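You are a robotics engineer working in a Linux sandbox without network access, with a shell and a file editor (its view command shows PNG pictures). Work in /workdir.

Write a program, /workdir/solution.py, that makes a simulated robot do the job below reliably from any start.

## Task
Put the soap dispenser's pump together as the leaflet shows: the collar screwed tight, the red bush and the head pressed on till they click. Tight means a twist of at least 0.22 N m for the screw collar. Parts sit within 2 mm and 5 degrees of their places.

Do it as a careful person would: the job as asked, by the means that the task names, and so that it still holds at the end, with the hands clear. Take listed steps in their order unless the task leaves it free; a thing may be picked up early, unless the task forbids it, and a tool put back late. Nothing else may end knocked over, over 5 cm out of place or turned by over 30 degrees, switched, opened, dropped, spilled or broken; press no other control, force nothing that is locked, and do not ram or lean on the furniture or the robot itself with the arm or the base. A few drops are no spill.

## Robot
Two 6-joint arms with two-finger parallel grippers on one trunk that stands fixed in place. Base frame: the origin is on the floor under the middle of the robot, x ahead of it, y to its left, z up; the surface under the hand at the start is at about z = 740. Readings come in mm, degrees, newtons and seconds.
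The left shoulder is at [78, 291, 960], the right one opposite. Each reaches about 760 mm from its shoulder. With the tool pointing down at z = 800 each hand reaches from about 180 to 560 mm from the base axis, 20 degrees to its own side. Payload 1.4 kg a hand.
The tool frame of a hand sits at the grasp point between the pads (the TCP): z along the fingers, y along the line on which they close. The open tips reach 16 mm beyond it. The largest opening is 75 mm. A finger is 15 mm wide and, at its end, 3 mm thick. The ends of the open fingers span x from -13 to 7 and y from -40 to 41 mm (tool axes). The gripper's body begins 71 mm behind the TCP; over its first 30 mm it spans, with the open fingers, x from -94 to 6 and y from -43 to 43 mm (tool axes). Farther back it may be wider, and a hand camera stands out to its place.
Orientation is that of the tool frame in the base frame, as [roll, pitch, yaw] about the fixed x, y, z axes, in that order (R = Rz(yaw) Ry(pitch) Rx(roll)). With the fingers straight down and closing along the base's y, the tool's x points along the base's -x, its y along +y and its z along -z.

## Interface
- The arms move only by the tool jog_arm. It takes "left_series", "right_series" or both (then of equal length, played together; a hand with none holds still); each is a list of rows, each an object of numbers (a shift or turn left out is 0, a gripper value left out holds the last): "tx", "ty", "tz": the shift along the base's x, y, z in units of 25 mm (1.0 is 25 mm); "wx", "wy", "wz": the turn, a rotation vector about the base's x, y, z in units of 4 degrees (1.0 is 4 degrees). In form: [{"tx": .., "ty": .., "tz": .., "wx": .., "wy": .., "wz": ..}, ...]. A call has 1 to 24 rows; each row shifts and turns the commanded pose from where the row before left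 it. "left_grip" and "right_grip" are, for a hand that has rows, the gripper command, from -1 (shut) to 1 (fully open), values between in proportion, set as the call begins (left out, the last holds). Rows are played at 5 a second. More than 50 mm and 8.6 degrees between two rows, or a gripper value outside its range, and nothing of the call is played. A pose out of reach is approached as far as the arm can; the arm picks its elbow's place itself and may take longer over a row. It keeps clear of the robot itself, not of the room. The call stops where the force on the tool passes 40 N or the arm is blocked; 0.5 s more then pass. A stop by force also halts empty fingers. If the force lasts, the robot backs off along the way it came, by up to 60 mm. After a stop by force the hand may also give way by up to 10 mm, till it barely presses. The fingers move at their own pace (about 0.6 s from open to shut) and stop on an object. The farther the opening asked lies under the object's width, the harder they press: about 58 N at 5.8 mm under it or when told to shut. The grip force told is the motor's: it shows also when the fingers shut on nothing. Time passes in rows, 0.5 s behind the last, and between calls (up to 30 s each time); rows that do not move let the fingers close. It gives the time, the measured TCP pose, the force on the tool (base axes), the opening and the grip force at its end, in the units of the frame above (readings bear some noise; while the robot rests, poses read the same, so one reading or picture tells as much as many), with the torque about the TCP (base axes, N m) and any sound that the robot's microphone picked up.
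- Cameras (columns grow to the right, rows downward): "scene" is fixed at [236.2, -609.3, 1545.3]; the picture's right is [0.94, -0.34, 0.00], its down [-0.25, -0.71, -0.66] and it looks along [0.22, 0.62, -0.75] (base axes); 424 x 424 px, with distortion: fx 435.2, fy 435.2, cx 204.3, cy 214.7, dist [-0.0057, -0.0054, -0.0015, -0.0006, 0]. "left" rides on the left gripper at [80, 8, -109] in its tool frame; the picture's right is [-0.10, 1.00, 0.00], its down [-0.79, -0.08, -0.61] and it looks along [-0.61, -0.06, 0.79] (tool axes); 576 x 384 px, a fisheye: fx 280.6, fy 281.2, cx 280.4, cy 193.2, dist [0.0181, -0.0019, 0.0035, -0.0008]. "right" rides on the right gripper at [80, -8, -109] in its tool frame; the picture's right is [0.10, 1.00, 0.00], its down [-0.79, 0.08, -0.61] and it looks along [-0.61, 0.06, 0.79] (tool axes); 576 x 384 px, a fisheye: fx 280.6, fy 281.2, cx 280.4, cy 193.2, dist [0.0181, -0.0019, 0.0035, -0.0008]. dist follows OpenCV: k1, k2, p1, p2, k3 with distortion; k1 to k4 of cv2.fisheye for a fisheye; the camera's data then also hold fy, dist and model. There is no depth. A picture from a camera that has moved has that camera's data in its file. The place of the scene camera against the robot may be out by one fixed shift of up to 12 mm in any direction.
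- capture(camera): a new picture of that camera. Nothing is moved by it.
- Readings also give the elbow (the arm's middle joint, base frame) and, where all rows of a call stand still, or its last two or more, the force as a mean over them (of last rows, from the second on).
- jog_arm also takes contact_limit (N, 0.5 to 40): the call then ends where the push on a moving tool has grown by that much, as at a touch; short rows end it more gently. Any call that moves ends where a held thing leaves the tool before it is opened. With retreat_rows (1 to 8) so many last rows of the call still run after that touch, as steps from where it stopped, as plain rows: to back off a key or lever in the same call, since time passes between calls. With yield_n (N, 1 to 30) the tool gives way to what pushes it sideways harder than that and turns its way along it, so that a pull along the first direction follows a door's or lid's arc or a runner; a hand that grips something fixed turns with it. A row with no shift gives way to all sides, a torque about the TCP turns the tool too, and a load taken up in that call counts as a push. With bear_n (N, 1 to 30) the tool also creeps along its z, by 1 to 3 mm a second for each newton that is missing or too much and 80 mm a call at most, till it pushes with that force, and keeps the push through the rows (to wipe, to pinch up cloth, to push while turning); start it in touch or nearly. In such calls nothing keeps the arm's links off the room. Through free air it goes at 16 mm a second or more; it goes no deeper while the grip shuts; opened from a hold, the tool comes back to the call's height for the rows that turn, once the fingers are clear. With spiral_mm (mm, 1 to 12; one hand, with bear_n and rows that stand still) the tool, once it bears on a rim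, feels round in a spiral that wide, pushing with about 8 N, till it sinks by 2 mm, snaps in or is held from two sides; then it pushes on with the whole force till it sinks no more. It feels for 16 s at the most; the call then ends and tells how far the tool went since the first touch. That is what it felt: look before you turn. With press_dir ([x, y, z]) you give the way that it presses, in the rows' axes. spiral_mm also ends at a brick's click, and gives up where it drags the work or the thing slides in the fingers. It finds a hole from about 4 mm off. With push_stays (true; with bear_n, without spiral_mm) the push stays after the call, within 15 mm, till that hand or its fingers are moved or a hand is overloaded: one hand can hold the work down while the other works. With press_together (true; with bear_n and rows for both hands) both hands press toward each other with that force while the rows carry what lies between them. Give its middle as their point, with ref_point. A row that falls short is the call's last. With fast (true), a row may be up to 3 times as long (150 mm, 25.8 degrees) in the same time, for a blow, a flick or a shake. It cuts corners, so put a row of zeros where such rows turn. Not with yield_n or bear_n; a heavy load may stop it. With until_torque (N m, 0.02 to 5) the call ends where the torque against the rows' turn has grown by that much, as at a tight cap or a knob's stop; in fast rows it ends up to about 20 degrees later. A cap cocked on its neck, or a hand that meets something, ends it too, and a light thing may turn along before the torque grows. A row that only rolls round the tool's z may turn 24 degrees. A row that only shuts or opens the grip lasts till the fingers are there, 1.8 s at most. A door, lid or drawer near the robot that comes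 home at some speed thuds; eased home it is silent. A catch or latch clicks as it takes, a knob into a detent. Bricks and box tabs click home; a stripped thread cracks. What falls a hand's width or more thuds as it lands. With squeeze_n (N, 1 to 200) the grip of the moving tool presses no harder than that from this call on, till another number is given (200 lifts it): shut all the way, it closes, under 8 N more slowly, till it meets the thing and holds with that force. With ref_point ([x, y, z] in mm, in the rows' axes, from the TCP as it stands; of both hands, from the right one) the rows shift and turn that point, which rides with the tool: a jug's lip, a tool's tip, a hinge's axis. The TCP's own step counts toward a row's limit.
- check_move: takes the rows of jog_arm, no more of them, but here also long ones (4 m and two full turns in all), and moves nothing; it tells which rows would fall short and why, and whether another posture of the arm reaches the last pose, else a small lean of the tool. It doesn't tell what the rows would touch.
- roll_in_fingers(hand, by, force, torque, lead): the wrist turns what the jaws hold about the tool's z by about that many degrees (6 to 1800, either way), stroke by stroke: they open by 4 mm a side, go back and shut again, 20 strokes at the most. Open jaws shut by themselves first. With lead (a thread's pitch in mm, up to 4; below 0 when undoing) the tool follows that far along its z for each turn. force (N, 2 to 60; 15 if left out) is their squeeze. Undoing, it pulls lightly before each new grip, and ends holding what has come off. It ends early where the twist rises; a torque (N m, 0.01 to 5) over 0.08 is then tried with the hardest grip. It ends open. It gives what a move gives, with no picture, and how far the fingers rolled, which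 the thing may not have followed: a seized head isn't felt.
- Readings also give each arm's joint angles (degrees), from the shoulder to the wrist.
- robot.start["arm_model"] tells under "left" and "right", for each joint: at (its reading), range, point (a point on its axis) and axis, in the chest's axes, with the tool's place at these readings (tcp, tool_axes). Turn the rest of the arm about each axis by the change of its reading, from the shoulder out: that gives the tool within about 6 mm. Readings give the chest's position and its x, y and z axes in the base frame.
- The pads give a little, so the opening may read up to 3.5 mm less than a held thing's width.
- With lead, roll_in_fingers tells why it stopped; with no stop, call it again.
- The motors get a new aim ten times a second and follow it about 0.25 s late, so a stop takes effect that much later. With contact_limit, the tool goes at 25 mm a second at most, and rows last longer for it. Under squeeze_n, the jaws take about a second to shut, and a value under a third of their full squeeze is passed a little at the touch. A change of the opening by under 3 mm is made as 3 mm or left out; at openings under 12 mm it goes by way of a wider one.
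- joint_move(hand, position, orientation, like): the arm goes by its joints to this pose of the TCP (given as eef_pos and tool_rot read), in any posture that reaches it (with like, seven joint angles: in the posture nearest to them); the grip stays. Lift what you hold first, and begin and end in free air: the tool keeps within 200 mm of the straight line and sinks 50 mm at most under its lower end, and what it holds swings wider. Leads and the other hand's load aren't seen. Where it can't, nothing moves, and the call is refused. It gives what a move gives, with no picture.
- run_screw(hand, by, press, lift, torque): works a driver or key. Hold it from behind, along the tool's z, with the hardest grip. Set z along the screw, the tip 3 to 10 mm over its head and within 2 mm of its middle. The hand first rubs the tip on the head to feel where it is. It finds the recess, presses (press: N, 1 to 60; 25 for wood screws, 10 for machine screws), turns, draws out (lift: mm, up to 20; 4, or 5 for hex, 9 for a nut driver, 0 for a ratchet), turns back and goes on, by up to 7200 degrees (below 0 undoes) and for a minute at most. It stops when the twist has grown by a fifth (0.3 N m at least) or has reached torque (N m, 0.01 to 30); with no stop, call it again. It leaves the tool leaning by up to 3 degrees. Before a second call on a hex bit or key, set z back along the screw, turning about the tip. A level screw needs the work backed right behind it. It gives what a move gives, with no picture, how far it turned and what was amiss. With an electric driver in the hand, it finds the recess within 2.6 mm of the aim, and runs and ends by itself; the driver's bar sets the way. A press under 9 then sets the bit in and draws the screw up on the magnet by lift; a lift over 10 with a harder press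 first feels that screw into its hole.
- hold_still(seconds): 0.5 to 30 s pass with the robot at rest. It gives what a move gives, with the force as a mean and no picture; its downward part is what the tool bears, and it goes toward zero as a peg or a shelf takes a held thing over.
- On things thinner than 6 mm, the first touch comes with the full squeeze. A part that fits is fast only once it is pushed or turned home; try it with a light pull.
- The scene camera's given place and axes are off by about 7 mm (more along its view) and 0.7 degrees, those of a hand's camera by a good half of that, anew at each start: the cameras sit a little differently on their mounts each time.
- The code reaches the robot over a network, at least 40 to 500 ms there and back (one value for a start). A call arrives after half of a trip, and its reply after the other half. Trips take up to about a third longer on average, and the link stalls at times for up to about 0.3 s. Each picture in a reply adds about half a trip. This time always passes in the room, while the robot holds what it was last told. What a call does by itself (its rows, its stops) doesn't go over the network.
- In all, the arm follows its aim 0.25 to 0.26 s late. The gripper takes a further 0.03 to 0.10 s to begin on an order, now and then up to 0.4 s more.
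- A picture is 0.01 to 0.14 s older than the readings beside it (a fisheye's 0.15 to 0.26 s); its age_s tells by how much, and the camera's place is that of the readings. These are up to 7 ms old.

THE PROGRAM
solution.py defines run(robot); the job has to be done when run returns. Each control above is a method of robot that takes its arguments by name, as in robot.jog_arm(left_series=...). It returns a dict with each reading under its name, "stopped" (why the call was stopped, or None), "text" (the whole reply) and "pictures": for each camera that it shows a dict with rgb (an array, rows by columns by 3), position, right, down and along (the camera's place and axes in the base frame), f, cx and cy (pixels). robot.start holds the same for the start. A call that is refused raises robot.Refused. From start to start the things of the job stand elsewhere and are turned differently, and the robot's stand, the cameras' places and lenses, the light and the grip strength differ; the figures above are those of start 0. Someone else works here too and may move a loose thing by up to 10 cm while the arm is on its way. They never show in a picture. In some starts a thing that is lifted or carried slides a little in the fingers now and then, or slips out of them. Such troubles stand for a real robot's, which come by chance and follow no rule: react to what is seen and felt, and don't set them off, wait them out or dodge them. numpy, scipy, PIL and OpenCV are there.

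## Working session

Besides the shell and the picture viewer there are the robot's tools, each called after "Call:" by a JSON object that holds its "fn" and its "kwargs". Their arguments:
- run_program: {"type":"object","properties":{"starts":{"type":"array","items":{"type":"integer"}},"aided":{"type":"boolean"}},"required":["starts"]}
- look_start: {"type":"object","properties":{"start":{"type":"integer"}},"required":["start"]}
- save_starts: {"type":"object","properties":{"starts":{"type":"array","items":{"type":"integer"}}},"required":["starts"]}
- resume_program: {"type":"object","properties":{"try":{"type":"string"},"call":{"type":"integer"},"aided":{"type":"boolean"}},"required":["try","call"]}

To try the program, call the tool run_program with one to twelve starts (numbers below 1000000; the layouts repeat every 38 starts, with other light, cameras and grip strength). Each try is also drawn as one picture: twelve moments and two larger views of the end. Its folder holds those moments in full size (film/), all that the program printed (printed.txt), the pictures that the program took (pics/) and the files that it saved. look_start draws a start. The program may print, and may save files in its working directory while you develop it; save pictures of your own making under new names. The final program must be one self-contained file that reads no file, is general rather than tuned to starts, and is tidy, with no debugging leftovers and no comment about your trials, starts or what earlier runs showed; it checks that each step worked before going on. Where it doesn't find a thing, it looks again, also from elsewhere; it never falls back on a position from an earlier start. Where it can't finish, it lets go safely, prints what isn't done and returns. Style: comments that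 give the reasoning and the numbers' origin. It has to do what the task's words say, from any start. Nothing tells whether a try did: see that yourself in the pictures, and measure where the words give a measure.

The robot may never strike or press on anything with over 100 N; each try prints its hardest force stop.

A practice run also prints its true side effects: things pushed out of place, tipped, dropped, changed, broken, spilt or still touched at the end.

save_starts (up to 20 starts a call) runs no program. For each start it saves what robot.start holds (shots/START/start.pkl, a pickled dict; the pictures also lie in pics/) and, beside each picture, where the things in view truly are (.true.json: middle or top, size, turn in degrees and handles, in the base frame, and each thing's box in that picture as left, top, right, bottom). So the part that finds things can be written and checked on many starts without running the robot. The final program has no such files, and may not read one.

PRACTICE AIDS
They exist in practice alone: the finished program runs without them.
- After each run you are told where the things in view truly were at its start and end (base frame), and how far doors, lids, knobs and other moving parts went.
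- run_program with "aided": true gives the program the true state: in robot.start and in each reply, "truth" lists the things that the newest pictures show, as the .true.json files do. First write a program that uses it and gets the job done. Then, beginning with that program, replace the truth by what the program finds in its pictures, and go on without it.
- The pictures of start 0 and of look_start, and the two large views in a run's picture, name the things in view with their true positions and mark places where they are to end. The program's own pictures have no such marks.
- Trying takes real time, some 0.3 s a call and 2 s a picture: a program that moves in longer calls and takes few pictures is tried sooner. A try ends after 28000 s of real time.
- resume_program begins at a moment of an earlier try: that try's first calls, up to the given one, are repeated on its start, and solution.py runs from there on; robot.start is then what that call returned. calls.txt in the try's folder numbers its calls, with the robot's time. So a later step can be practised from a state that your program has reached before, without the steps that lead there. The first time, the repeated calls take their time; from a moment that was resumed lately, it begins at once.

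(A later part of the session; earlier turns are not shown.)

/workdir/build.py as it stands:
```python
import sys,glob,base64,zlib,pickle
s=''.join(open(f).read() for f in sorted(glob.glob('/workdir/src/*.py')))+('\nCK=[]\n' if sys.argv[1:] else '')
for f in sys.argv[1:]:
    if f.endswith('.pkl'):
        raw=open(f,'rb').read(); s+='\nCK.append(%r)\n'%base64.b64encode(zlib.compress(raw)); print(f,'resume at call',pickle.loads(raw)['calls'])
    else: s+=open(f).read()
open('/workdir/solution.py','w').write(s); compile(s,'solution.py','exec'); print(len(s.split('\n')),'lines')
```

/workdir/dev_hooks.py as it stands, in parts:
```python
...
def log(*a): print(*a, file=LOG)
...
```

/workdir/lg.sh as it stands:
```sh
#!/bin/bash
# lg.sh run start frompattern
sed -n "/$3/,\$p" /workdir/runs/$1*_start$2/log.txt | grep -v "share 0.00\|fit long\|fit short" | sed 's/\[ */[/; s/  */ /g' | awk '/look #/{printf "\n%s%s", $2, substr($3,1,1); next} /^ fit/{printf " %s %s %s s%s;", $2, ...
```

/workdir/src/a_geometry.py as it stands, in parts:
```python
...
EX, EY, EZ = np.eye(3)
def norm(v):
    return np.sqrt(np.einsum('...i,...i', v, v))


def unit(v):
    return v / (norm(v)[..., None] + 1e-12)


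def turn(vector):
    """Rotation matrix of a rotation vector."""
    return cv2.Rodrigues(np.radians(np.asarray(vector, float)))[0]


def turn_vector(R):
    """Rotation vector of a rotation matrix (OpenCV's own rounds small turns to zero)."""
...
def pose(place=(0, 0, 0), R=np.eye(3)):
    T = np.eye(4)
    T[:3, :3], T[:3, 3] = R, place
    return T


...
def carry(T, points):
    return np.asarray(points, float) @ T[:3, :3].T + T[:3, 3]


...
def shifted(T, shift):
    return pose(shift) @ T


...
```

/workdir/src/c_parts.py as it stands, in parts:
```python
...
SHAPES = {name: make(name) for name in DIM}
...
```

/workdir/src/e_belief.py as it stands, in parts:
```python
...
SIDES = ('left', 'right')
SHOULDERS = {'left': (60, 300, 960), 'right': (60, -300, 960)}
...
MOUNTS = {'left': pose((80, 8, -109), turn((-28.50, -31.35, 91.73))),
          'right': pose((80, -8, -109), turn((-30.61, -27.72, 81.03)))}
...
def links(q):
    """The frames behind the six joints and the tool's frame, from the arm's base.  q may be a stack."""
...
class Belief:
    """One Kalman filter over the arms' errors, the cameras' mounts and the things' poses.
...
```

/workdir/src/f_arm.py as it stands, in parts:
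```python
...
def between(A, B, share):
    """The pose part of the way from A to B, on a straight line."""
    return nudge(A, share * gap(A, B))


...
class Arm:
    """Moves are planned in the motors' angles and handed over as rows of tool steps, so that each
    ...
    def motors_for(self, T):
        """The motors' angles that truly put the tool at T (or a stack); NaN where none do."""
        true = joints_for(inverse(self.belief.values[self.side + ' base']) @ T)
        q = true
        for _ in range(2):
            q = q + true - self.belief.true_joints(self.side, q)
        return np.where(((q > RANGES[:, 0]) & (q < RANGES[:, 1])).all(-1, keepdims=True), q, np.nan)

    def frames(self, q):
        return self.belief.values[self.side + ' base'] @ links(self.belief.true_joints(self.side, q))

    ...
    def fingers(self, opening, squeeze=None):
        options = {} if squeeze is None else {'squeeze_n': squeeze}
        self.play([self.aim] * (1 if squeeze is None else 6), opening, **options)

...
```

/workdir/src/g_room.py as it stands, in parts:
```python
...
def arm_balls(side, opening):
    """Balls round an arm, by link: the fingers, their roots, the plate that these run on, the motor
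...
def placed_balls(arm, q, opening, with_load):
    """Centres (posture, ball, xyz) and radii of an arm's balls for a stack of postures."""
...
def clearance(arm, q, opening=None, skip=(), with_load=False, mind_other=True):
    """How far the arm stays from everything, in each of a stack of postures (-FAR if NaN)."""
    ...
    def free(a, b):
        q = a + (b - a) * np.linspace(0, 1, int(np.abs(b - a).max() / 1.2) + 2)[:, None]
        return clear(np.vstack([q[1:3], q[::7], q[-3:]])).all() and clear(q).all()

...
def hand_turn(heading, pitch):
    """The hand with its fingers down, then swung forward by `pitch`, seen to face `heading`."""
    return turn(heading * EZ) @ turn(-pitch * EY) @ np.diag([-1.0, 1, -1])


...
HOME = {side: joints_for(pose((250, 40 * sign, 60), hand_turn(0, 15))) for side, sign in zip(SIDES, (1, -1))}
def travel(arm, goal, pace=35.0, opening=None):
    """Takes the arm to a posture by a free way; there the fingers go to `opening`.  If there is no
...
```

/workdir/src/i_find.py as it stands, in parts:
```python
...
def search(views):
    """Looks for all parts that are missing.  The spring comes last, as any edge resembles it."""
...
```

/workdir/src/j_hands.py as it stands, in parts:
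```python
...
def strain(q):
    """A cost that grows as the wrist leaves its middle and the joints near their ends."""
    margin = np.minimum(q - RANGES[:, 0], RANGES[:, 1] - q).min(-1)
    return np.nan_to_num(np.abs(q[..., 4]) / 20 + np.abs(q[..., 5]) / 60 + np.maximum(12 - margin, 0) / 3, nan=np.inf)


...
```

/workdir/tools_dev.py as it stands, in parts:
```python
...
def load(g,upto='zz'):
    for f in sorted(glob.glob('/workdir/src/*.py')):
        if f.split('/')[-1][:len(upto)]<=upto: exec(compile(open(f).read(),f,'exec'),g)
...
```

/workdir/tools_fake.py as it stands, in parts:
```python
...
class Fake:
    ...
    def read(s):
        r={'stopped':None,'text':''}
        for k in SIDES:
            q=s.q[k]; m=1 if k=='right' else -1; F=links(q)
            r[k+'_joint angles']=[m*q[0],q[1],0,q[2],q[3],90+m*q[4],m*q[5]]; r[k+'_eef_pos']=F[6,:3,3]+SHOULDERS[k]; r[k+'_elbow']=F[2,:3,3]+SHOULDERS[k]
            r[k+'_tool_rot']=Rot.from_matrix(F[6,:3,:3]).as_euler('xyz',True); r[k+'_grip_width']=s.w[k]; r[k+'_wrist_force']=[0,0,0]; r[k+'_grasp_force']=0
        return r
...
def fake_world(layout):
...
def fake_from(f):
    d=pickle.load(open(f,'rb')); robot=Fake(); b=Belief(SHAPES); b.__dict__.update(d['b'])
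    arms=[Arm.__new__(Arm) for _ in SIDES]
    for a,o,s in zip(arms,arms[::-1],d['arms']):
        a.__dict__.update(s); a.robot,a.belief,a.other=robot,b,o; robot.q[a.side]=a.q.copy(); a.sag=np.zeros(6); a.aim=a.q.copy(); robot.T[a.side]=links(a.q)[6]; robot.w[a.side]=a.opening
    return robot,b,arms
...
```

View /workdir/runs/042_start5/film.png

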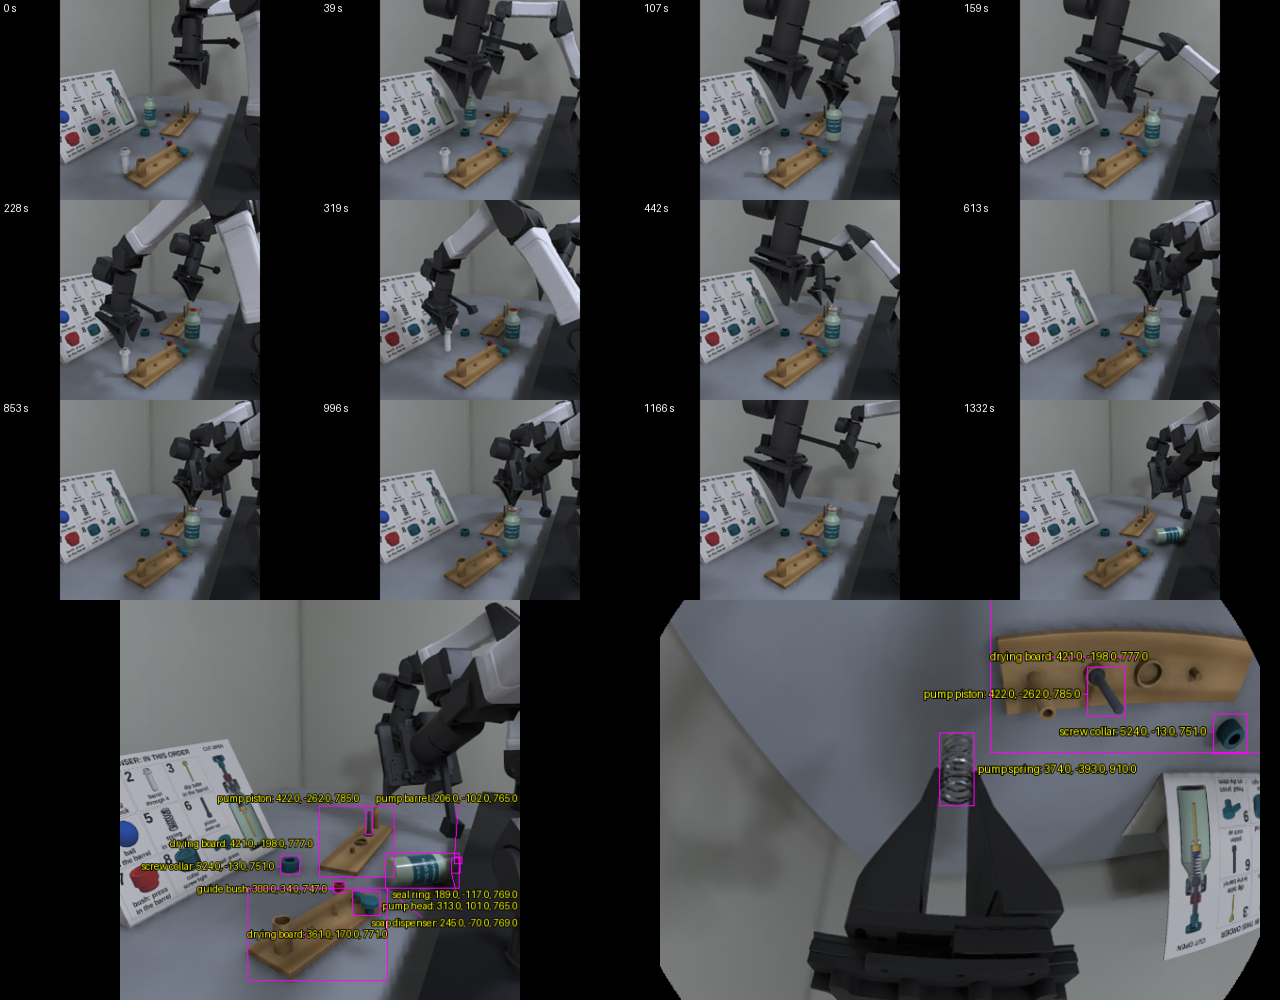

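```bash
cd /workdir && sed -n '/look #211/,$p' runs/042_start5/log.txt | grep -v "try \|fit long\|fit short" | sed 's/  */ /g' | cut -c1-150 | head -60; tail -n +640 runs/042_start5/calls.txt | cut -c1-150 | head -12
```

```text
 look #211 right call 629
 fit ball 0 share 0.00 surprise inf [0. 0. 0. 0. 0. 0.]
 look #212 right call 632
 fit bottle 138 share 0.82 surprise 1.7 [ 0.06 0.6 -1.36 -1.09 0.96 -0.22]
 fit ball 24 share 0.00 surprise 1.6 [-0.49 0.23 2.13 -0.22 -0.24 0.11]
 fit ball* 24 share 0.00 surprise 2.8 [-1.73 0.77 7.87 -0.3 -0.22 0.11]
 look #213 left call 633
 fit bottle 344 share 0.76 surprise 1.8 [ 1.06 -0.47 1.52 -1.47 -1.33 0.22]
 fit ball 32 share 0.00 surprise 2.9 [ 0.55 -0.55 4.21 0.29 0.27 -0.15]
 fit ball* 17 share 0.00 surprise 4.3 [ 0.76 3.7 -9.76 -0.63 0.2 0.27]
 seated ball [False, False] [ 0.94 -0.04 157.3 ] tilt 0.2
 look #214 left call 637
 fit barrel 236 share 0.28 surprise 1.9 [ 0.35 0.29 -2.23 0.69 -0.82 -0.02]
 fit barrel* 215 share 0.23 surprise 0.9 [-0.69 0.05 -2.41 0.45 -0.08 -0. ]
 fit bottle 164 share 0.44 surprise 4.0 [-1.55 -5.62 0.42 -1.3 0.34 -0.24]
 fit bottle* 284 share 0.64 surprise 4.1 [-12.67 -25.04 4.44 -4.56 1.52 -0.02]
 peer ball -0.112192206 54.276222 68.24673
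SEATED ball True
 ball belief [309.87 -10.3 835.77] tilt 0.2 sd [0.92 0.97 0.56] truth [300.0, -48.0, 839.0] 26 [831.0, 848.0]
 bottle belief [308.85 -9.73 811.78] tilt 0.2 sd [0.71 0.77 0.24] truth [302.0, -39.0, 816.0] 21 [735.0, 898.0]
CHECKPOINT spring call 637 real 1222 cpu 172
 look #215 right call 639
 fit bottle 0 share 0.00 surprise inf [0. 0. 0. 0. 0. 0.]
 look #216 right call 641
 fit bottle 0 share 0.00 surprise inf [0. 0. 0. 0. 0. 0.]
 locate spring 2 1.35
 look #216 right call 641
 fit spring 89 share 1.42 surprise 0.4 [ 0.73 -0.91 -0.72 -0.47 -0.38 0.08]
 spring belief [ 367.87 -390.7 758. ] tilt 0.0 sd [1.22 0.98 0.48] truth [370.0, -394.0, 758.0] 0 [740.0, 776.0]
grasp spring right cost 1.8 opening 31 pitch 15
 look #217 right call 644
 fit spring 71 share 1.46 surprise 1.0 [ 0.35 0.74 -0.09 -0.17 -0.77 0.08]
 fit bottle 0 share 0.00 surprise inf [0. 0. 0. 0. 0. 0.]
 look #218 right call 646
 fit spring 81 share 1.60 surprise 0.7 [-0.53 0.24 0.66 -0.26 0.21 0.33]
 fit bottle 0 share 0.00 surprise inf [0. 0. 0. 0. 0. 0.]
 look #219 right call 648
 fit spring 87 share 1.68 surprise 1.4 [ 1.03 -0.42 -0.49 -0.94 -1.04 0.74]
 at grip True [-0.05 0.12 0.66 -0.08 -0.28 -1.26]
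 shut 15.5 15.3
 look #220 right call 652
 fit spring 87 share 1.43 surprise 0.7 [-1.75 0.67 1.39 0.73 0.92 -0.13]
 in hand spring lean 15 tips 22.8 opening 15.5 [ 9.61 0.19 38.07]
 look #221 left call 654
 fit bottle 76 share 0.00 surprise 0.4 [-0.71 1.05 -0.04 0.22 0.21 0.02]
 fit bottle* 84 share 0.00 surprise 3.5 [ -2.04 -18.04 2.42 0.14 0.2 -0.06]
TROUBLE spring the bottle is not where it was
 look #222 right call 658
 fit spring 85 share 1.46 surprise 0.3 [-0.4 0.03 0.4 -0.12 0.23 0.08]
 in hand spring lean 15 tips 22.8 opening 15.5 [ 9.61 0.15 38.04]
 look #223 left call 659
 fit bottle 69 share 0.00 surprise 1.3 [0.17 1.64 0.87 0.41 0.23 0.08]
 fit bottle* 94 share 0.02 surprise 4.7 [ 1.55 -20.2 4.51 0.34 -0.03 -0.23]
TROUBLE spring the bottle is not where it was
 look #224 right call 663
 fit spring 85 share 1.51 surprise 0.3 [-0.49 0.01 0.55 -0.14 0.2 0.1 ]
 in hand spring lean 15 tips 22.8 opening 15.5 [ 9.6 0.11 38.02]
 look #225 left call 664
 fit bottle 77 share 0.00 surprise 0.7 [-2.45 1.61 -0.02 0.35 0.48 -0.02]
 fit bottle* 84 share 0.04 surprise 3.4 [ -6.97 -17.33 1.82 0.18 -0.14 -0.22]
640 1245.1 s jog_arm
641 1245.5 s capture
642 1251.4 s jog_arm
643 1253.5 s jog_arm
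644 1253.9 s capture
645 1255.8 s jog_arm
646 1256.1 s capture
647 1258.0 s jog_arm
648 1258.4 s capture
649 1260.0 s jog_arm
650 1263.2 s jog_arm
651 1265.1 s jog_arm
```

```bash
cd /workdir && ls runs/042_start5/pics | grep png | sort -n | awk -F_ '$1>=596 && $1<=660' | tr '\n' ' '; cat tools_mont.py
```

```text
596_left.png 597_right.png 599_left.png 600_right.png 609_left.png 610_right.png 612_left.png 613_right.png 624_left.png 625_right.png 627_left.png 628_right.png 637_left.png 638_right.png 640_left.png 641_right.png 643_left.png 646_left.png 647_right.png 651_right.png 653_right.png 656_right.png import sys, cv2, numpy as np
def mont(paths, out, cols=3, scale=1.0):
    ims=[cv2.imread(p) if isinstance(p,str) else p for p in paths]
    ims=[cv2.resize(i,None,fx=scale,fy=scale,interpolation=cv2.INTER_CUBIC) for i in ims]
    h=max(i.shape[0] for i in ims); w=max(i.shape[1] for i in ims)
    rows=(len(ims)+cols-1)//cols
    M=np.zeros((rows*h,cols*w,3),np.uint8)
    for k,i in enumerate(ims):
        M[(k//cols)*h:(k//cols)*h+i.shape[0],(k%cols)*w:(k%cols)*w+i.shape[1]]=i
    cv2.imwrite(out,M)
if __name__=='__main__':
    mont(sys.argv[4:],sys.argv[1],int(sys.argv[2]),float(sys.argv[3]))
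```

```bash
cd /workdir && export OMP_NUM_THREADS=1 && cat > tmp/a1.py <<'EOF'
exec(open('/workdir/tmp/cache.py').read())
np.set_printoptions(precision=1,suppress=True,linewidth=150)
def labels(side,op): return [(k,tuple(np.round(b).astype(int))) for k,bs in arm_balls(side,op).items() for b in bs]
for s,tag in (('8','collar'),('4','bush')):
    d='/workdir/runs/042_start'+s; robot,b,arms=fake_from(d+'/ck_%s.pkl'%tag); print(s,b.values['left joints'][:6],b.values['right joints'][:6],b.values['left base'][:3,3],b.values['right base'][:3,3])
    nb=Belief(SHAPES); 
    for k in SIDES: nb.values[k+' joints'][:]=0
    import copy as cp
    na=[cp.copy(a) for a in arms]
    for a in na: a.belief=nb
    q={}; out=[]
    for i,l in enumerate(open(d+'/forces.txt')):
        w=l.split(); q[w[0]]=np.array(w[7:13],float)
        if len(q)==2:
            r=[]
            for A in (arms,na):
                (c0,r0),(c1,r1)=[placed_balls(a,q[a.side][None],40,False) for a in A]
                D=cdist(c0[0],c1[0])-r0[:,None]-r1; ij=np.unravel_index(D.argmin(),D.shape); r.append(D.min())
            out.append((r[1],r[0],i,labels('left',40)[ij[0]],labels('right',40)[ij[1]]))
    seen=set()
    for o in sorted(out)[:400]:
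        if (o[3],o[4]) not in seen and len(seen)<9: seen.add((o[3],o[4])); print('  read %.0f true %.0f line %d'%o[:3],[int(x) for x in (o[3][0],*o[3][1])],[int(x) for x in (o[4][0],*o[4][1])])
    print(len(out))
EOF
python3 tmp/a1.py; ./lg.sh 042 4 "CHECKPOINT bush" 130 | grep -B12 -m1 TROUBLE
```

```text
8 [ 0.2  0.5  0.2  1.2 -0.2  2.8] [-0.2  0.4  0.5  3.1 -1.6  0.5] [ 54.3 301.3 962. ] [  67.  -299.8  959.3]
  read 2 true 18 line 270 [6, -5, -21, 14, 1] [4, 0, 0, 0, 48]
  read 9 true 20 line 50 [6, -10, 22, 9, 2] [6, -29, 35, -63, 14]
  read 10 true 20 line 47 [6, -13, 22, 5, 2] [6, -29, 35, -63, 14]
  read 11 true 22 line 45 [6, -17, 23, 0, 2] [6, -29, 35, -63, 14]
  read 13 true 23 line 44 [6, -27, 24, -13, 3] [6, -29, 35, -63, 14]
  read 14 true 23 line 74 [6, -56, -35, -63, 14] [6, -13, -22, 5, 2]
  read 16 true 26 line 254 [6, -17, -23, 0, 2] [2, 0, 0, 252, 48]
  read 18 true 28 line 164 [6, -21, 23, -6, 3] [6, -29, 35, -63, 14]
  read 19 true 27 line 72 [6, -56, -35, -63, 14] [6, -21, -23, -6, 3]
270
4 [-0.1  0.8  0.4  1.1 -0.3  0.1] [ 0.7  0.1 -0.4 -1.6  3.4 -1.4] [ 65.6 299.2 960.4] [  53.  -297.8  963.4]
  read 10 true 15 line 432 [6, -33, -26, -22, 5] [6, 6, 21, 14, 1]
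  read 11 true 13 line 520 [6, -33, 26, -22, 5] [6, -5, -21, 14, 1]
  read 11 true 15 line 471 [6, -33, -26, -22, 5] [6, -5, 21, 14, 1]
  read 11 true 13 line 523 [6, -33, 26, -22, 5] [6, 6, -21, 14, 1]
  read 11 true 15 line 459 [6, -33, -26, -22, 5] [6, -2, 21, 14, 1]
  read 19 true 17 line 187 [6, -29, -35, -63, 14] [6, -17, -23, 0, 2]
  read 20 true 17 line 188 [6, -29, -35, -63, 14] [6, -21, -23, -6, 3]
  read 20 true 18 line 186 [6, -1, -35, -63, 14] [6, -13, 22, 5, 2]
  read 21 true 21 line 159 [6, -5, -21, 14, 1] [6, -1, 35, -63, 14]
567
 dipped [-0.44 0.15 -2.46] [0.5 0. 0.8]
 dipped [1.52 -1.16 -6.29] [ 1.8 -1.4 0.2]
 lower [0.14 -0.69 -3.04] [ 2.2 -2.7 -0.1]
 lower [-0.35 0.02 -1.62] [ 2.5 -3.1 0.3]
 lower [-0.43 0.2 -1.22] [ 1.5 -2.5 1.2]
 in hand bush lean 15 tips 7.5 opening 20.0 [4.84 -0. 23.5 ]
#143r bush 43 0.60 s0.7; bush* 42 0.56 s1.4; barrel 111 0.83 s2.4;
#144l bush 102 0.79 s1.3; barrel 194 0.94 s1.4;
#145r bush 44 0.60 s0.6; bush* 41 0.60 s0.8; barrel 124 0.82 s1.1;
#146l bush 101 0.84 s1.3; barrel 195 0.95 s1.7;
 lined up True [0.63 -0.45 4.31] tilt 0.4
 ! 425 jog_arm None | left hand out of reach, approached as far as the arm can: row 1 (row 1: the arm would meet the other arm; sh
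TROUBLE bush a pose was out of reach
```

```bash
cd /workdir && cat > dev_guard.py <<'EOF'

def run(robot):
    belief = Belief(SHAPES)
    for k in SIDES: belief.values[k+' joints'][:]=0
    arms = [Arm(side, robot, belief) for side in SIDES]
    arms[0].other, arms[1].other = arms[1], arms[0]
    for a in arms: travel(a,HOME[a.side])
    rng=np.random.default_rng(1); out=[]
    def row(A,B): return dict(zip(('tx','ty','tz','wx','wy','wz'),np.r_[(B-A)[:3,3]/25,turn_vector(B[:3,:3]@A[:3,:3].T)/4].tolist()))
    def dist(T,ops):
        q=[a.motors_for(t[None]) for a,t in zip(arms,T)]
        if np.isnan(q).any(): return None
        (c0,r0),(c1,r1)=[placed_balls(a,x,o,False) for a,x,o in zip(arms,q,ops)]
        D=cdist(c0[0],c1[0])-r0[:,None]-r1; i,j=np.unravel_index(D.argmin(),D.shape); return D.min(),unit(c0[0,i]-c1[0,j]),q
    for ops in ((75,75),(20,20),(30,60)):
        for a,o in zip(arms,ops): a.fingers(o)
        n=0
        while n<70:
            c=rng.uniform((340,-40,900),(450,40,980))
            T=[pose(c+rng.normal(0,15 if n%2 else 50,3),hand_turn(s*rng.uniform(-100,20),rng.uniform(-20,100))@turn(rng.uniform(-60,60)*EZ)) for s in (1,-1)]
            u=unit(T[1][:3,2]-T[0][:3,2]+0.3*EY); r=None
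            for k in range(60):
                r=dist(T,ops)
                if r is None or r[0]>42: break
                T[0]=shifted(T[0],(u if r[0]<10 else r[1])*max(min(43-r[0],8),2))
            if r is None or not 42<r[0]<50 or strain(np.array(r[2])).max()>6: continue
            steps=[shifted(T[0],-2.5*k*r[1]) for k in range(23)]
            if any(dist([s,T[1]],ops) is None for s in steps[::4]): continue
            start=[pose(SHOULDERS[a.side])@links(a.aim)[6] for a in arms]
            L=[row(start[0],start[0])]+[row(A,B) for A,B in zip([start[0]]+steps,steps)]; R=[row(start[1],T[1])]+[row(T[1],T[1])]*23
            try: t=robot.check_move(left_series=L,right_series=R)['text']
            except robot.Refused as e: t='REFUSED %s'%e
            if n<3: log(t)
            out.append((ops,steps,T[1],t)); n+=1
    pickle.dump(out,open('guard.pkl','wb'))
EOF
python3 build.py dev_hooks.py dev_guard.py
```

```text
2554 lines
```

Call:
{"fn": "run_program", "kwargs": {"starts": [16], "aided": true}}

```text
start 16: the program ran to its end; ended at 62 s after 218 calls; force stops 0; side effects: none; picture: runs/043_start16/film.png
truly, at the start (base frame, mm): soap dispenser middle [532.0, 15.0, 811.0], turned -86.0 degrees; seal ring middle [415.0, -35.0, 745.0], turned -110.0 degrees; pump barrel middle [460.0, 367.0, 780.0], turned 98.0 degrees; dip tube middle [460.0, -398.0, 789.0], turned -90.0 degrees; valve ball middle [367.0, 272.0, 746.0], turned 18.0 degrees; pump spring middle [534.0, -378.0, 758.0], turned -132.0 degrees; pump piston middle [461.0, -334.0, 785.0], turned -90.0 degrees; guide bush middle [366.0, -207.0, 747.0], turned -112.0 degrees; screw collar middle [498.0, -209.0, 763.0], turned 11.0 degrees; pump head middle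 [378.0, 24.0, 753.0], turned -91.0 degrees; drying board middle [455.0, 200.0, 771.0], turned -90.0 degrees; drying board middle [461.0, -270.0, 777.0], turned -90.0 degrees
truly, at the end (base frame, mm): soap dispenser middle [532.0, 15.0, 811.0], turned -86.0 degrees; seal ring middle [415.0, -35.0, 745.0], turned -110.0 degrees; pump barrel middle [460.0, 367.0, 780.0], turned 98.0 degrees; dip tube middle [460.0, -398.0, 789.0], turned -90.0 degrees; valve ball middle [367.0, 272.0, 746.0], turned 18.0 degrees; pump spring middle [534.0, -378.0, 758.0], turned -132.0 degrees; pump piston middle [461.0, -334.0, 785.0], turned -90.0 degrees; guide bush middle [366.0, -207.0, 747.0], turned -112.0 degrees; screw collar middle [498.0, -209.0, 763.0], turned 11.0 degrees; pump head middle [378.0, 24.0, 753.0], turned -91.0 degrees; drying board middle [461.0, -270.0, 777.0], turned -90.0 degrees; drying board middle [455.0, 200.0, 771.0], turned -90.0 degrees
```

```bash
cd /workdir && cut -c1-700 runs/043_start16/log.txt | head -12
```

```text
every row is in reach
every row is in reach
every row is in reach
every row is in reach
every row is in reach
every row is in reach
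every row is in reach
every row is in reach
every row is in reach
```

```bash
cd /workdir && python3 - <<'EOF'
import pickle,collections
o=pickle.load(open('runs/043_start16/guard.pkl','rb'))
c=collections.Counter(t[:60] for *_,t in o); print(len(o),c.most_common(8))
print([t[:400] for *_,t in o if 'every' not in t][:3])
EOF
```

```text
210 [('every row is in reach', 185), ('left hand would fall short: row 2, 3, 4, 5, 6, 7, 8, 9, 10, ', 7), ('left hand would fall short: row 2, 3, 4, 5, 6, 7, 8, 9, 10 (', 2), ('left hand would fall short: row 22, 23, 24 (row 22: the arm ', 2), ('left hand would fall short: row 18, 19, 20, 21, 22, 23, 24 (', 1), ('left hand would fall short: row 9, 10, 11, 12, 13, 14, 15, 1', 1), ('left hand would fall short: row 3, 4, 5, 6, 7, 8, 9, 10, 11,', 1), ('left hand would fall short: row 15, 16, 17, 18, 19, 20, 21, ', 1)]
["left hand would fall short: row 2, 3, 4, 5, 6, 7, 8, 9, 10, 11, 12, 13, 14, 15, 16 (row 2: the arm would meet the robot's body; short by 28.0 mm and 4.0 degrees; another posture of the arm reaches the last pose)", 'left hand would fall short: row 18, 19, 20, 21, 22, 23, 24 (row 18: the arm would meet the other arm; short by 3.0 mm and 0.0 degrees; another posture of the arm reaches the last pose)', 'left hand would fall short: row 2, 3, 4, 5, 6, 7, 8, 9, 10, 11, 12, 13, 14, 15, 16, 17, 18, 19, 20, 21, 22, 23, 24 (row 2: the arm would meet the other arm; short by 127.0 mm and 16.0 degrees; another posture of the arm reaches the last pose)']
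```

```bash
cd /workdir && python3 - <<'EOF'
s=open('dev_guard.py').read()
i=s.index("    for ops in")
s=s[:i]+'''    for ops in ((75,75),(20,20),(30,60))*6:
        for a,o in zip(arms,ops): a.fingers(o)
        while True:
            c=rng.uniform((340,-60,930),(450,0,1000)); T1=pose(c,hand_turn(rng.uniform(-20,100),rng.uniform(-20,100))@turn(rng.uniform(-60,60)*EZ))
            q=arms[1].motors_for(T1[None])
            if strain(q)[0]<6 and clearance(arms[1],q)[0]>35: break
        travel(arms[1],q[0]); T1=arms[1].tool; n=0
        for _ in range(400):
            T=[pose(c+rng.normal(0,15 if n%2 else 60,3),hand_turn(rng.uniform(-100,20),rng.uniform(-20,100))@turn(rng.uniform(-60,60)*EZ)),T1]
            u=unit(T[1][:3,2]-T[0][:3,2]+0.3*EY); r=None
            for k in range(60):
                r=dist(T,ops)
                if r is None or r[0]>38: break
                T[0]=shifted(T[0],(u if r[0]<10 else r[1])*max(min(39-r[0],8),2))
            if r is None or not 38<r[0]<46 or strain(np.array(r[2])).max()>7 or clearance(arms[0],r[2][0],mind_other=False)[0]<39: continue
            steps=[shifted(T[0],-2.5*k*r[1]) for k in range(24)]
            if any(dist([s,T[1]],ops) is None for s in steps[::4]): continue
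            start=pose(SHOULDERS['left'])@links(arms[0].aim)[6]
            try: t=robot.check_move(left_series=[row(A,B) for A,B in zip([start]+steps,steps)])['text']
            except robot.Refused as e: t='REFUSED %s'%e
            out.append((ops,steps,T[1],t)); n+=1
            if n>19: break
    pickle.dump(out,open('guard.pkl','wb'))
'''
open('dev_guard.py','w').write(s)
EOF
python3 build.py dev_hooks.py dev_guard.py
cat > tmp/a2.py <<'EOF'
exec(open('/workdir/tmp/cache.py').read())
import re
np.set_printoptions(precision=1,suppress=True,linewidth=150)
o=pickle.load(open(glob.glob('/workdir/runs/044*/guard.pkl')[0],'rb'))
robot,b,arms=fake_world(0)
for k in SIDES: b.values[k+' joints'][:]=0
def part(k,ball): 
    return 'link%d'%k if k<6 else 'cam' if ball[0]>50 else 'brk' if ball[2]<-125 and ball[3]<15 else 'motor' if ball[3]>30 else 'plate' if ball[2]==-85 else 'root' if ball[2]==-63 else 'fing' if ball[2]<-10 else 'tip'
def labels(side,op): return [part(k,x) for k,bs in arm_balls(side,op).items() for x in bs]
def dist(T,ops):
    (c0,r0),(c1,r1)=[placed_balls(a,a.motors_for(t[None]),op,False) for a,t,op in zip(arms,T,ops)]
    D=cdist(c0[0],c1[0])-r0[:,None]-r1; i,j=np.unravel_index(D.argmin(),D.shape); return D.min(),tuple(sorted([labels('left',ops[0])[i],labels('right',ops[1])[j]]))
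res=collections.defaultdict(list); free=collections.defaultdict(list); other=0
for ops,steps,T1,t in o:
    m=re.search(r'\(row (\d+): the arm would meet the other arm',t)
    if m and int(m[1])>1: d,p=dist([steps[int(m[1])-1],T1],ops); res[p].append(d)
    elif 'every' in t: d,p=dist([steps[-1],T1],ops); free[p].append(d)
    else: other+=1
print(len(o),other)
for p in sorted({*res,*free}): print(p,np.sort(res[p]).round().astype(int),'free',np.sort(free[p]).round().astype(int))
EOF
```

```text
2556 lines
```

Call:
{"fn": "run_program", "kwargs": {"starts": [16], "aided": true}}

```text
start 16: the program ran to its end; ended at 202 s after 417 calls; force stops 0; side effects: none; picture: runs/044_start16/film.png
truly, at the start (base frame, mm): soap dispenser middle [532.0, 15.0, 811.0], turned -86.0 degrees; seal ring middle [415.0, -35.0, 745.0], turned -110.0 degrees; pump barrel middle [460.0, 367.0, 780.0], turned 98.0 degrees; dip tube middle [460.0, -398.0, 789.0], turned -90.0 degrees; valve ball middle [367.0, 272.0, 746.0], turned 18.0 degrees; pump spring middle [534.0, -378.0, 758.0], turned -132.0 degrees; pump piston middle [461.0, -334.0, 785.0], turned -90.0 degrees; guide bush middle [366.0, -207.0, 747.0], turned -112.0 degrees; screw collar middle [498.0, -209.0, 763.0], turned 11.0 degrees; pump head middle [378.0, 24.0, 753.0], turned -91.0 degrees; drying board middle [455.0, 200.0, 771.0], turned -90.0 degrees; drying board middle [461.0, -270.0, 777.0], turned -90.0 degrees
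truly, at the end (base frame, mm): soap dispenser middle [532.0, 15.0, 811.0], turned -86.0 degrees; seal ring middle [415.0, -35.0, 745.0], turned -110.0 degrees; pump barrel middle [460.0, 367.0, 780.0], turned 98.0 degrees; dip tube middle [460.0, -398.0, 789.0], turned -90.0 degrees; valve ball middle [367.0, 272.0, 746.0], turned 18.0 degrees; pump spring middle [534.0, -378.0, 758.0], turned -132.0 degrees; pump piston middle [461.0, -334.0, 785.0], turned -90.0 degrees; guide bush middle [366.0, -207.0, 747.0], turned -112.0 degrees; screw collar middle [498.0, -209.0, 763.0], turned 11.0 degrees; pump head middle [378.0, 24.0, 753.0], turned -91.0 degrees; drying board middle [455.0, 200.0, 771.0], turned -90.0 degrees; drying board middle [461.0, -270.0, 777.0], turned -90.0 degrees; leaflet middle [759.0, -40.0, 873.0], turned -97.0 degrees
```

```bash
cd /workdir && export OMP_NUM_THREADS=1 && python3 tmp/a2.py
```

```text
360 4
('cam', 'cam') [-8] free [-19 -18 -18]
('cam', 'fing') [] free [-19 -19 -19]
('cam', 'link4') [-11  -6   5  19  22  32] free [-18 -18 -18]
('cam', 'plate') [] free [-19 -19 -19 -19 -19 -19 -18 -18 -18 -18 -18 -18 -18 -18 -18 -18]
('cam', 'root') [] free [-19 -19 -19 -19 -19 -18 -18 -18 -18]
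('cam', 'tip') [] free [-19]
('fing', 'fing') [] free [-10  -8  -8  -6  -5  -4]
('fing', 'plate') [-16  -8] free [-18]
('fing', 'root') [-16] free [-19 -19 -19 -19 -19 -19 -19 -19 -19 -19 -19 -19 -18 -18 -18 -18 -18 -18 -18 -18 -18 -18 -18 -18 -18 -18 -18 -18 -18 -16 -15 -15 -13 -13 -10  -9  -7
  -6]
('fing', 'tip') [] free [-7 -7 -6 -6 -6 -6 -5 -5 -5 -5 -4 -4 -4 -4 -4 -4 -4 -3 -3 -3 -2]
('link1', 'link1') [] free [-9223372036854775808]
('link2', 'root') [1 1] free []
('link4', 'plate') [21] free []
('link4', 'root') [-18 -18 -16 -16] free []
('plate', 'plate') [-18 -16   4   7] free [-18 -18]
('plate', 'root') [-18 -18 -13  -6  -6  -4   2] free [-19 -19 -19 -19 -19 -19 -19 -19 -19 -19 -19 -19 -19 -19 -19 -18 -18 -18 -18 -18 -18 -18 -18 -18 -18 -18 -18 -18 -18 -18 -18 -18 -18 -18 -18 -18 -18
 -18 -18 -18 -18 -18 -18 -18 -18 -18 -18 -18 -18 -18 -18 -18 -18 -14  -7]
('plate', 'tip') [4 7] free [-19 -19 -19 -18 -18 -18]
('root', 'root') [-6] free [-19 -19 -19 -19 -19 -19 -19 -19 -19 -19 -19 -19 -19 -19 -19 -19 -19 -19 -19 -19 -19 -19 -19 -19 -19 -19 -19 -19 -19 -18 -18 -18 -18 -18 -18 -18 -18
 -18 -18 -18 -18 -18 -18 -18 -18 -18 -18 -18 -18 -18 -18 -18 -18 -18 -18 -18 -18 -18 -18 -18 -18 -18 -18 -18 -18 -18 -18 -18 -18 -18 -18 -18 -18 -18
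 -18 -18 -18 -18 -18 -18 -18 -18 -18 -18 -18 -18 -18 -18 -18 -18 -18 -18 -18 -18 -18 -18 -18 -18 -18 -18 -18 -18 -18 -18 -12 -10  -4  -4]
('root', 'tip') [-6 -4 27] free [-14 -14 -14 -14 -13 -13 -13 -13 -12 -12 -12 -11 -11 -11]
('tip', 'tip') [] free [-5 -4 -4 -4 -4 -4 -4 -3 -3 -3 -3 -3 -3 -3 -3 -3 -3 -3 -3 -3 -3 -2 -2 -2 -2 -2 -2 -2 -2 -2 -2 -2 -1  0  3]/workdir/tmp/a2.py:20: RuntimeWarning: invalid value encountered in cast
  for p in sorted({*res,*free}): print(p,np.sort(res[p]).round().astype(int),'free',np.sort(free[p]).round().astype(int))
```

```bash
cd /workdir && export OMP_NUM_THREADS=1 && cat > tmp/a3.py <<'EOF'
exec(open('/workdir/tmp/cache.py').read())
import re
np.set_printoptions(precision=0,suppress=True,linewidth=170)
o=pickle.load(open(glob.glob('/workdir/runs/044*/guard.pkl')[0],'rb'))
robot,b,arms=fake_world(0)
for k in SIDES: b.values[k+' joints'][:]=0
def segs(a,T):
    F=a.frames(a.motors_for(T[None]))[0]; e,w,w2=F[2,:3,3],F[3,:3,3],F[4,:3,3]; t=lambda *p:carry(F[6],p); y=MOUNTS[a.side][1,3]
    S={'fore':(e,w),'wr':(w,w2),'w2':(w2,w2),'w2-tcp':(w2,t(0,0,0)),'w-tcp':(w,t(0,0,0)),'ax':(w2,t(-44,0,-70)),'ax2':(w2,t(-44,0,0)),'tz':(t(0,0,-166),t(0,0,-70)),'tz0':(t(0,0,-166),t(0,0,0)),'cam':(t(80,y,-109),)*2,'tcp':(t(0,0,0),)*2}
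    return {k:np.linspace(*v,25) for k,v in S.items()}
def feats(T):
    A,B=[segs(a,t) for a,t in zip(arms,T)]; f={}
    for i in A:
        for j in B: k=tuple(sorted((i,j))); f[k]=min(f.get(k,1e9),cdist(A[i],B[j]).min())
    return f
bl=[];fr=[]
for ops,steps,T1,t in o:
    m=re.search(r'\(row (\d+): the arm would meet the other arm',t)
    if m and int(m[1])>1: bl.append(feats([steps[int(m[1])-1],T1])); fr.append(feats([steps[int(m[1])-2],T1]))
    elif 'every' in t: fr+=[feats([steps[k],T1]) for k in (-1,-8)]
K=list(bl[0]); B=np.array([[f[k] for k in K] for f in bl]); F=np.array([[f[k] for k in K] for f in fr]); t=np.nanmin(F,0)
print(len(B))
for i in np.argsort(-(B<t+1).sum(0))[:14]: print(K[i],'%.0f'%t[i],np.flatnonzero(B[:,i]<t[i]+1),np.sort(B[:,i])[:12])
pickle.dump((K,B,F),open('tmp/guard_f.pkl','wb'))
EOF
python3 tmp/a3.py
```

```text
34
('w2', 'wr') 123 [12 14 16] [121. 121. 124. 129. 130. 131. 131. 132. 133. 133. 137. 137.]
('wr', 'wr') 123 [12 14 16] [121. 121. 124. 129. 130. 131. 131. 132. 133. 133. 137. 137.]
('w2', 'w2') 123 [12 14 16] [121. 121. 124. 129. 130. 131. 131. 139. 144. 146. 148. 149.]
('fore', 'fore') 149 [ 1 23] [148. 148. 153. 155. 159. 162. 164. 164. 165. 167. 170. 178.]
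('cam', 'fore') 106 [22] [107. 111. 122. 122. 123. 124. 124. 145. 146. 152. 169. 185.]
('fore', 'tcp') 154 [32] [153. 157. 157. 187. 190. 193. 194. 197. 199. 202. 203. 204.]
('ax2', 'fore') 111 [30] [109. 119. 119. 126. 129. 134. 137. 137. 147. 147. 148. 149.]
('ax', 'fore') 113 [30] [110. 119. 122. 126. 129. 134. 137. 138. 147. 147. 148. 149.]
('ax', 'w2') 89 [29] [ 86. 101. 103. 104. 106. 109. 114. 116. 117. 121. 121. 122.]
('ax2', 'w2') 73 [30] [ 73.  79.  82. 102. 102. 104. 109. 114. 116. 117. 121. 121.]
('tz', 'w2') 89 [14] [ 86. 108. 109. 113. 114. 114. 117. 124. 125. 127. 127. 127.]
('tz0', 'w2') 89 [14] [ 86. 108. 109. 112. 113. 114. 114. 117. 120. 123. 123. 124.]
('tz', 'wr') 89 [14] [ 86. 108. 109. 113. 114. 114. 117. 124. 125. 127. 127. 127.]
('tz0', 'wr') 89 [14] [ 86. 108. 109. 112. 113. 114. 114. 117. 120. 123. 123. 124.]
```

```bash
cd /workdir && export OMP_NUM_THREADS=1 && cat > tmp/a4.py <<'EOF'
exec(open('/workdir/tmp/cache.py').read())
import re
np.set_printoptions(precision=0,suppress=True,linewidth=170)
o=pickle.load(open(glob.glob('/workdir/runs/044*/guard.pkl')[0],'rb'))
robot,b,arms=fake_world(0)
for k in SIDES: b.values[k+' joints'][:]=0
def part(k,ball): 
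    return 'link%d'%k if k<6 else 'cam' if ball[0]>60 else 'brk' if ball[2]<-125 and ball[3]<15 else 'motor%d'%-ball[2] if ball[3]>30 else 'plate' if ball[2]==-85 else 'root' if ball[2]==-63 else 'fing' if ball[2]<-10 else 'tip'
def labels(side,op): return np.array([part(k,x) for k,bs in arm_balls(side,op).items() for x in bs])
def feats(T,ops):
    (c0,r0),(c1,r1)=[placed_balls(a,a.motors_for(t[None]),op,False) for a,t,op in zip(arms,T,ops)]
    D=cdist(c0[0],c1[0])-r0[:,None]-r1; A,B=labels('left',ops[0]),labels('right',ops[1]); f={}
    for i in sorted(set(A)):
        for j in sorted(set(B)): k=tuple(sorted((str(i),str(j)))); f[k]=min(f.get(k,1e9),D[A==i][:,B==j].min())
    return f
bl=[];fr=[]
for ops,steps,T1,t in o:
    m=re.search(r'\(row (\d+): the arm would meet the other arm',t)
    if m and int(m[1])>1: bl.append(feats([steps[int(m[1])-1],T1],ops)); fr.append(feats([steps[int(m[1])-2],T1],ops))
    elif 'every' in t: fr+=[feats([steps[k],T1],ops) for k in (-1,)]
K=list(bl[0]); B=np.array([[f[k] for k in K] for f in bl]); F=np.array([[f[k] for k in K] for f in fr]); t=np.nanmin(F,0)
for i in np.argsort(-(B<t+3).sum(0))[:12]: print(K[i],'%.0f'%t[i],np.flatnonzero(B[:,i]<t[i]+3),np.sort(B[:,i])[:10],np.sort(F[:,i])[:10])
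arm_=[i for i,k in enumerate(K) if any(x[:4] in('link','moto') for x in k)]
for n,r in enumerate(B): i=arm_[r[arm_].argmin()]; print(n,K[i],'%.0f'%r[i],end='; ')
print(); print('free',np.sort(np.nanmin(F[:,arm_],1))[:60])
EOF
python3 tmp/a4.py
```

```text
('link4', 'root') -16 [ 7 24 25 29] [-18. -18. -16. -16.   9.  10.  18.  18.  22.  27.] [-16. -16. -14. -13. -12.   3.   7.  11.  11.  12.]
('motor145', 'root') -8 [ 7 24 25 29] [-10. -10.  -9.  -5.   8.  13.  13.  24.  24.  25.] [-8. -8. -7. -3. -1.  5.  6.  9.  9. 10.]
('link4', 'motor145') 32 [ 6 12 14 16] [29. 30. 33. 34. 36. 36. 37. 43. 43. 48.] [32. 32. 32. 32. 36. 36. 36. 37. 37. 38.]
('link4', 'link4') 27 [12 14 16] [25. 25. 28. 33. 34. 35. 35. 43. 48. 50.] [27. 28. 28. 30. 32. 33. 34. 34. 35. 35.]
('fing', 'motor115') 6 [ 7 28] [ 4.  6.  9. 13. 18. 21. 22. 25. 30. 31.] [ 6.  7.  8. 11. 12. 13. 14. 15. 15. 16.]
('link2', 'link2') 53 [ 1 23] [52. 53. 57. 60. 63. 67. 68. 68. 70. 72.] [53. 54. 54. 57. 60. 60. 61. 62. 63. 63.]
('motor145', 'motor145') 33 [14 16] [31. 33. 40. 43. 44. 45. 45. 52. 54. 56.] [33. 35. 35. 40. 40. 41. 42. 43. 43. 45.]
('link4', 'motor115') 26 [ 6 29] [24. 29. 32. 32. 33. 34. 35. 36. 36. 38.] [26. 27. 31. 32. 33. 34. 35. 35. 35. 36.]
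('link2', 'root') 3 [ 3 30] [ 1.  1. 26. 29. 29. 33. 34. 60. 70. 73.] [ 3.  4. 27. 30. 30. 32. 34. 35. 36. 39.]
('plate', 'root') -19 [ 5 26] [-18. -18. -13.  -8.  -7.  -6.  -6.  -4.  -4.  -4.] [-19. -19. -19. -19. -19. -19. -19. -19. -19. -19.]
('plate', 'plate') -18 [14 16] [-18. -16.  -4.  -0.   2.   2.   4.   7.   7.   8.] [-18. -18. -16. -13. -10. -10.  -9.  -9.  -8.  -8.]
('motor115', 'motor145') 29 [14 16] [29. 31. 33. 35. 37. 39. 40. 41. 43. 45.] [29. 31. 32. 33. 33. 34. 35. 36. 38. 39.]
0 ('link4', 'root') 29; 1 ('motor115', 'root') 15; 2 ('motor115', 'plate') 27; 3 ('link2', 'root') 1; 4 ('motor115', 'root') 15; 5 ('motor115', 'root') -2; 6 ('motor115', 'root') 4; 7 ('link4', 'root') -16; 8 ('cam', 'link4') 5; 9 ('motor115', 'root') 22; 10 ('link4', 'root') 9; 11 ('motor115', 'root') 19; 12 ('motor115', 'plate') 17; 13 ('motor115', 'plate') 14; 14 ('motor115', 'plate') 4; 15 ('link4', 'link4') 54; 16 ('motor115', 'plate') 5; 17 ('cam', 'link4') 19; 18 ('cam', 'link4') -11; 19 ('cam', 'link4') 22; 20 ('motor115', 'root') 17; 21 ('cam', 'link4') -6; 22 ('cam', 'link4') 18; 23 ('link4', 'plate') 21; 24 ('link4', 'root') -18; 25 ('link4', 'root') -16; 26 ('motor115', 'root') 7; 27 ('cam', 'link4') 32; 28 ('fing', 'motor115') 4; 29 ('link4', 'root') -18; 30 ('link2', 'root') 1; 31 ('motor115', 'plate') 24; 32 ('cam', 'link4') 37; 33 ('motor115', 'tip') 31; 
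free [-18. -18. -18. -16. -16. -14. -13. -12. -10.  -8.  -6.  -3.  -3.  -2.  -2.  -1.   0.   1.   2.   3.   3.   3.   3.   4.   4.   5.   5.   5.   5.   5.   6.   6.   6.
   6.   6.   6.   6.   6.   7.   7.   7.   7.   7.   7.   8.   8.   8.   8.   8.   8.   8.   9.   9.   9.   9.   9.   9.   9.   9.   9.]
```

```bash
cd /workdir && python3 - <<'EOF'
s=open('dev_guard.py').read()
s=s.replace("((75,75),(20,20),(30,60))*6","((75,75),(20,20),(30,60))*14").replace("-2.5*k*r[1]","-6*k*r[1]").replace("38<r[0]<46","48<r[0]<56").replace("r[0]>38","r[0]>48").replace("39-r[0]","49-r[0]")
s=s.replace("            if any(dist([s,T[1]],ops) is None for s in steps[::4]): continue\n","            steps=steps[:([k for k,s in enumerate(steps) if np.isnan(arms[0].motors_for(s)).any()]+[24])[0]]\n            if len(steps)<10: continue\n")
s=s.replace("            out.append((ops,steps,T[1],t)); n+=1","""            import re
            m=re.search(r'\\(row (\\d+): the arm would meet the other arm',t)
            if m and int(m[1])>2:
                k=int(m[1])-1; steps=steps[:1]+[between(steps[k-1],steps[k],j/20) for j in range(-1,22)]
                t=robot.check_move(left_series=[row(A,B) for A,B in zip([start]+steps,steps)])['text']
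            out.append((ops,steps,T[1],t)); n+=1""")
open('dev_guard.py','w').write(s)
EOF
python3 build.py dev_hooks.py dev_guard.py
```

```text
2562 lines
```

Call:
{"fn": "run_program", "kwargs": {"starts": [16], "aided": true}}

```text
start 16: the program ran to its end; ended at 529 s after 1358 calls; force stops 0; side effects: none; picture: runs/045_start16/film.png
truly, at the start (base frame, mm): soap dispenser middle [532.0, 15.0, 811.0], turned -86.0 degrees; seal ring middle [415.0, -35.0, 745.0], turned -110.0 degrees; pump barrel middle [460.0, 367.0, 780.0], turned 98.0 degrees; dip tube middle [460.0, -398.0, 789.0], turned -90.0 degrees; valve ball middle [367.0, 272.0, 746.0], turned 18.0 degrees; pump spring middle [534.0, -378.0, 758.0], turned -132.0 degrees; pump piston middle [461.0, -334.0, 785.0], turned -90.0 degrees; guide bush middle [366.0, -207.0, 747.0], turned -112.0 degrees; screw collar middle [498.0, -209.0, 763.0], turned 11.0 degrees; pump head middle [378.0, 24.0, 753.0], turned -91.0 degrees; drying board middle [455.0, 200.0, 771.0], turned -90.0 degrees; drying board middle [461.0, -270.0, 777.0], turned -90.0 degrees
truly, at the end (base frame, mm): soap dispenser middle [532.0, 15.0, 811.0], turned -86.0 degrees; seal ring middle [415.0, -35.0, 745.0], turned -110.0 degrees; pump barrel middle [460.0, 367.0, 780.0], turned 98.0 degrees; dip tube middle [460.0, -398.0, 789.0], turned -90.0 degrees; valve ball middle [367.0, 272.0, 746.0], turned 18.0 degrees; pump spring middle [534.0, -378.0, 758.0], turned -132.0 degrees; pump piston middle [461.0, -334.0, 785.0], turned -90.0 degrees; guide bush middle [366.0, -207.0, 747.0], turned -112.0 degrees; screw collar middle [498.0, -209.0, 763.0], turned 11.0 degrees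; pump head middle [378.0, 24.0, 753.0], turned -91.0 degrees; drying board middle [455.0, 200.0, 771.0], turned -90.0 degrees; drying board middle [461.0, -270.0, 777.0], turned -90.0 degrees; leaflet middle [759.0, -40.0, 873.0], turned -97.0 degrees
```

```bash
cd /workdir && export OMP_NUM_THREADS=1 && cat > tmp/a5.py <<'EOF'
exec(open('/workdir/tmp/cache.py').read())
import re
np.set_printoptions(precision=0,suppress=True,linewidth=170)
robot,b,arms=fake_world(0)
for k in SIDES: b.values[k+' joints'][:]=0
fr=lambda T:np.array([a.frames(a.motors_for(t[None]))[0] for a,t in zip(arms,T)])
B=[];F=[];Bo=[]
for d in ('044','045'):
  for ops,steps,T1,t in pickle.load(open(glob.glob('/workdir/runs/%s*/guard.pkl'%d)[0],'rb')):
    m=re.search(r'\(row (\d+): the arm would meet the other arm',t)
    if m and int(m[1])>2 and d=='045': B.append(fr([steps[int(m[1])-1],T1])); Bo.append(ops); F.append(fr([steps[int(m[1])-2],T1]))
    elif 'every' in t: F+=[fr([s,T1]) for s in steps[::-3]]
B=np.array(B);F=np.array(F);F=F[~np.isnan(F).any((1,2,3,4))]; print(B.shape,F.shape); pickle.dump((B,F,Bo),open('tmp/guard_BF.pkl','wb'))
P=[(2,(0,0,z)) for z in np.linspace(0,252.24,13)]+[(3,(0,0,z)) for z in (25,50,74)]+[(6,(x,0,z)) for x in (-44,-22,0) for z in np.arange(-150,1,15)]+[(6,(80,0,-109))]
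def pts(X): return np.stack([X[:,:,k,:3,:3]@np.array(p,float)+X[:,:,k,:3,3] for k,p in P],2)
def D(X): p=pts(X); d=norm(p[:,0,:,None]-p[:,1,None]); return np.minimum(d,d.transpose(0,2,1))
DB,t=D(B),D(F).min(0); left=np.ones(len(B),bool)
for _ in range(14):
    c=((DB<t+1.5)&left[:,None,None]).sum(0); i,j=np.unravel_index(c.argmax(),c.shape); print(P[i][0],np.array(P[i][1]),P[j][0],np.array(P[j][1]),'%.1f'%t[i,j],c.max()); left&=~(DB[:,i,j]<t[i,j]+1.5)
print(left.sum())
EOF
python3 tmp/a5.py
```

```text
(305, 2, 7, 4, 4) (6636, 2, 7, 4, 4)
2 [  0.   0. 105.] 6 [ -22    0 -105] 149.6 3
3 [ 0  0 74] 6 [-22   0 -75] 81.7 3
3 [ 0  0 74] 6 [  80    0 -109] 36.6 3
6 [ -44    0 -120] 6 [-44   0 -30] 24.3 3
3 [ 0  0 25] 6 [   0    0 -135] 100.1 2
3 [ 0  0 50] 6 [ -22    0 -120] 93.7 2
3 [ 0  0 74] 3 [ 0  0 74] 83.8 2
6 [ -44    0 -135] 6 [  80    0 -109] 31.9 2
6 [ -44    0 -105] 6 [-44   0 -90] 42.8 2
6 [-44   0 -90] 6 [-44   0 -60] 21.5 2
6 [-44   0 -75] 6 [-22   0 -75] 22.6 2
6 [-44   0 -60] 6 [ -22    0 -150] 60.2 2
6 [-44   0 -45] 6 [-44   0 -45] 3.5 2
6 [-44   0 -45] 6 [-22   0 -60] 8.7 2
273
```

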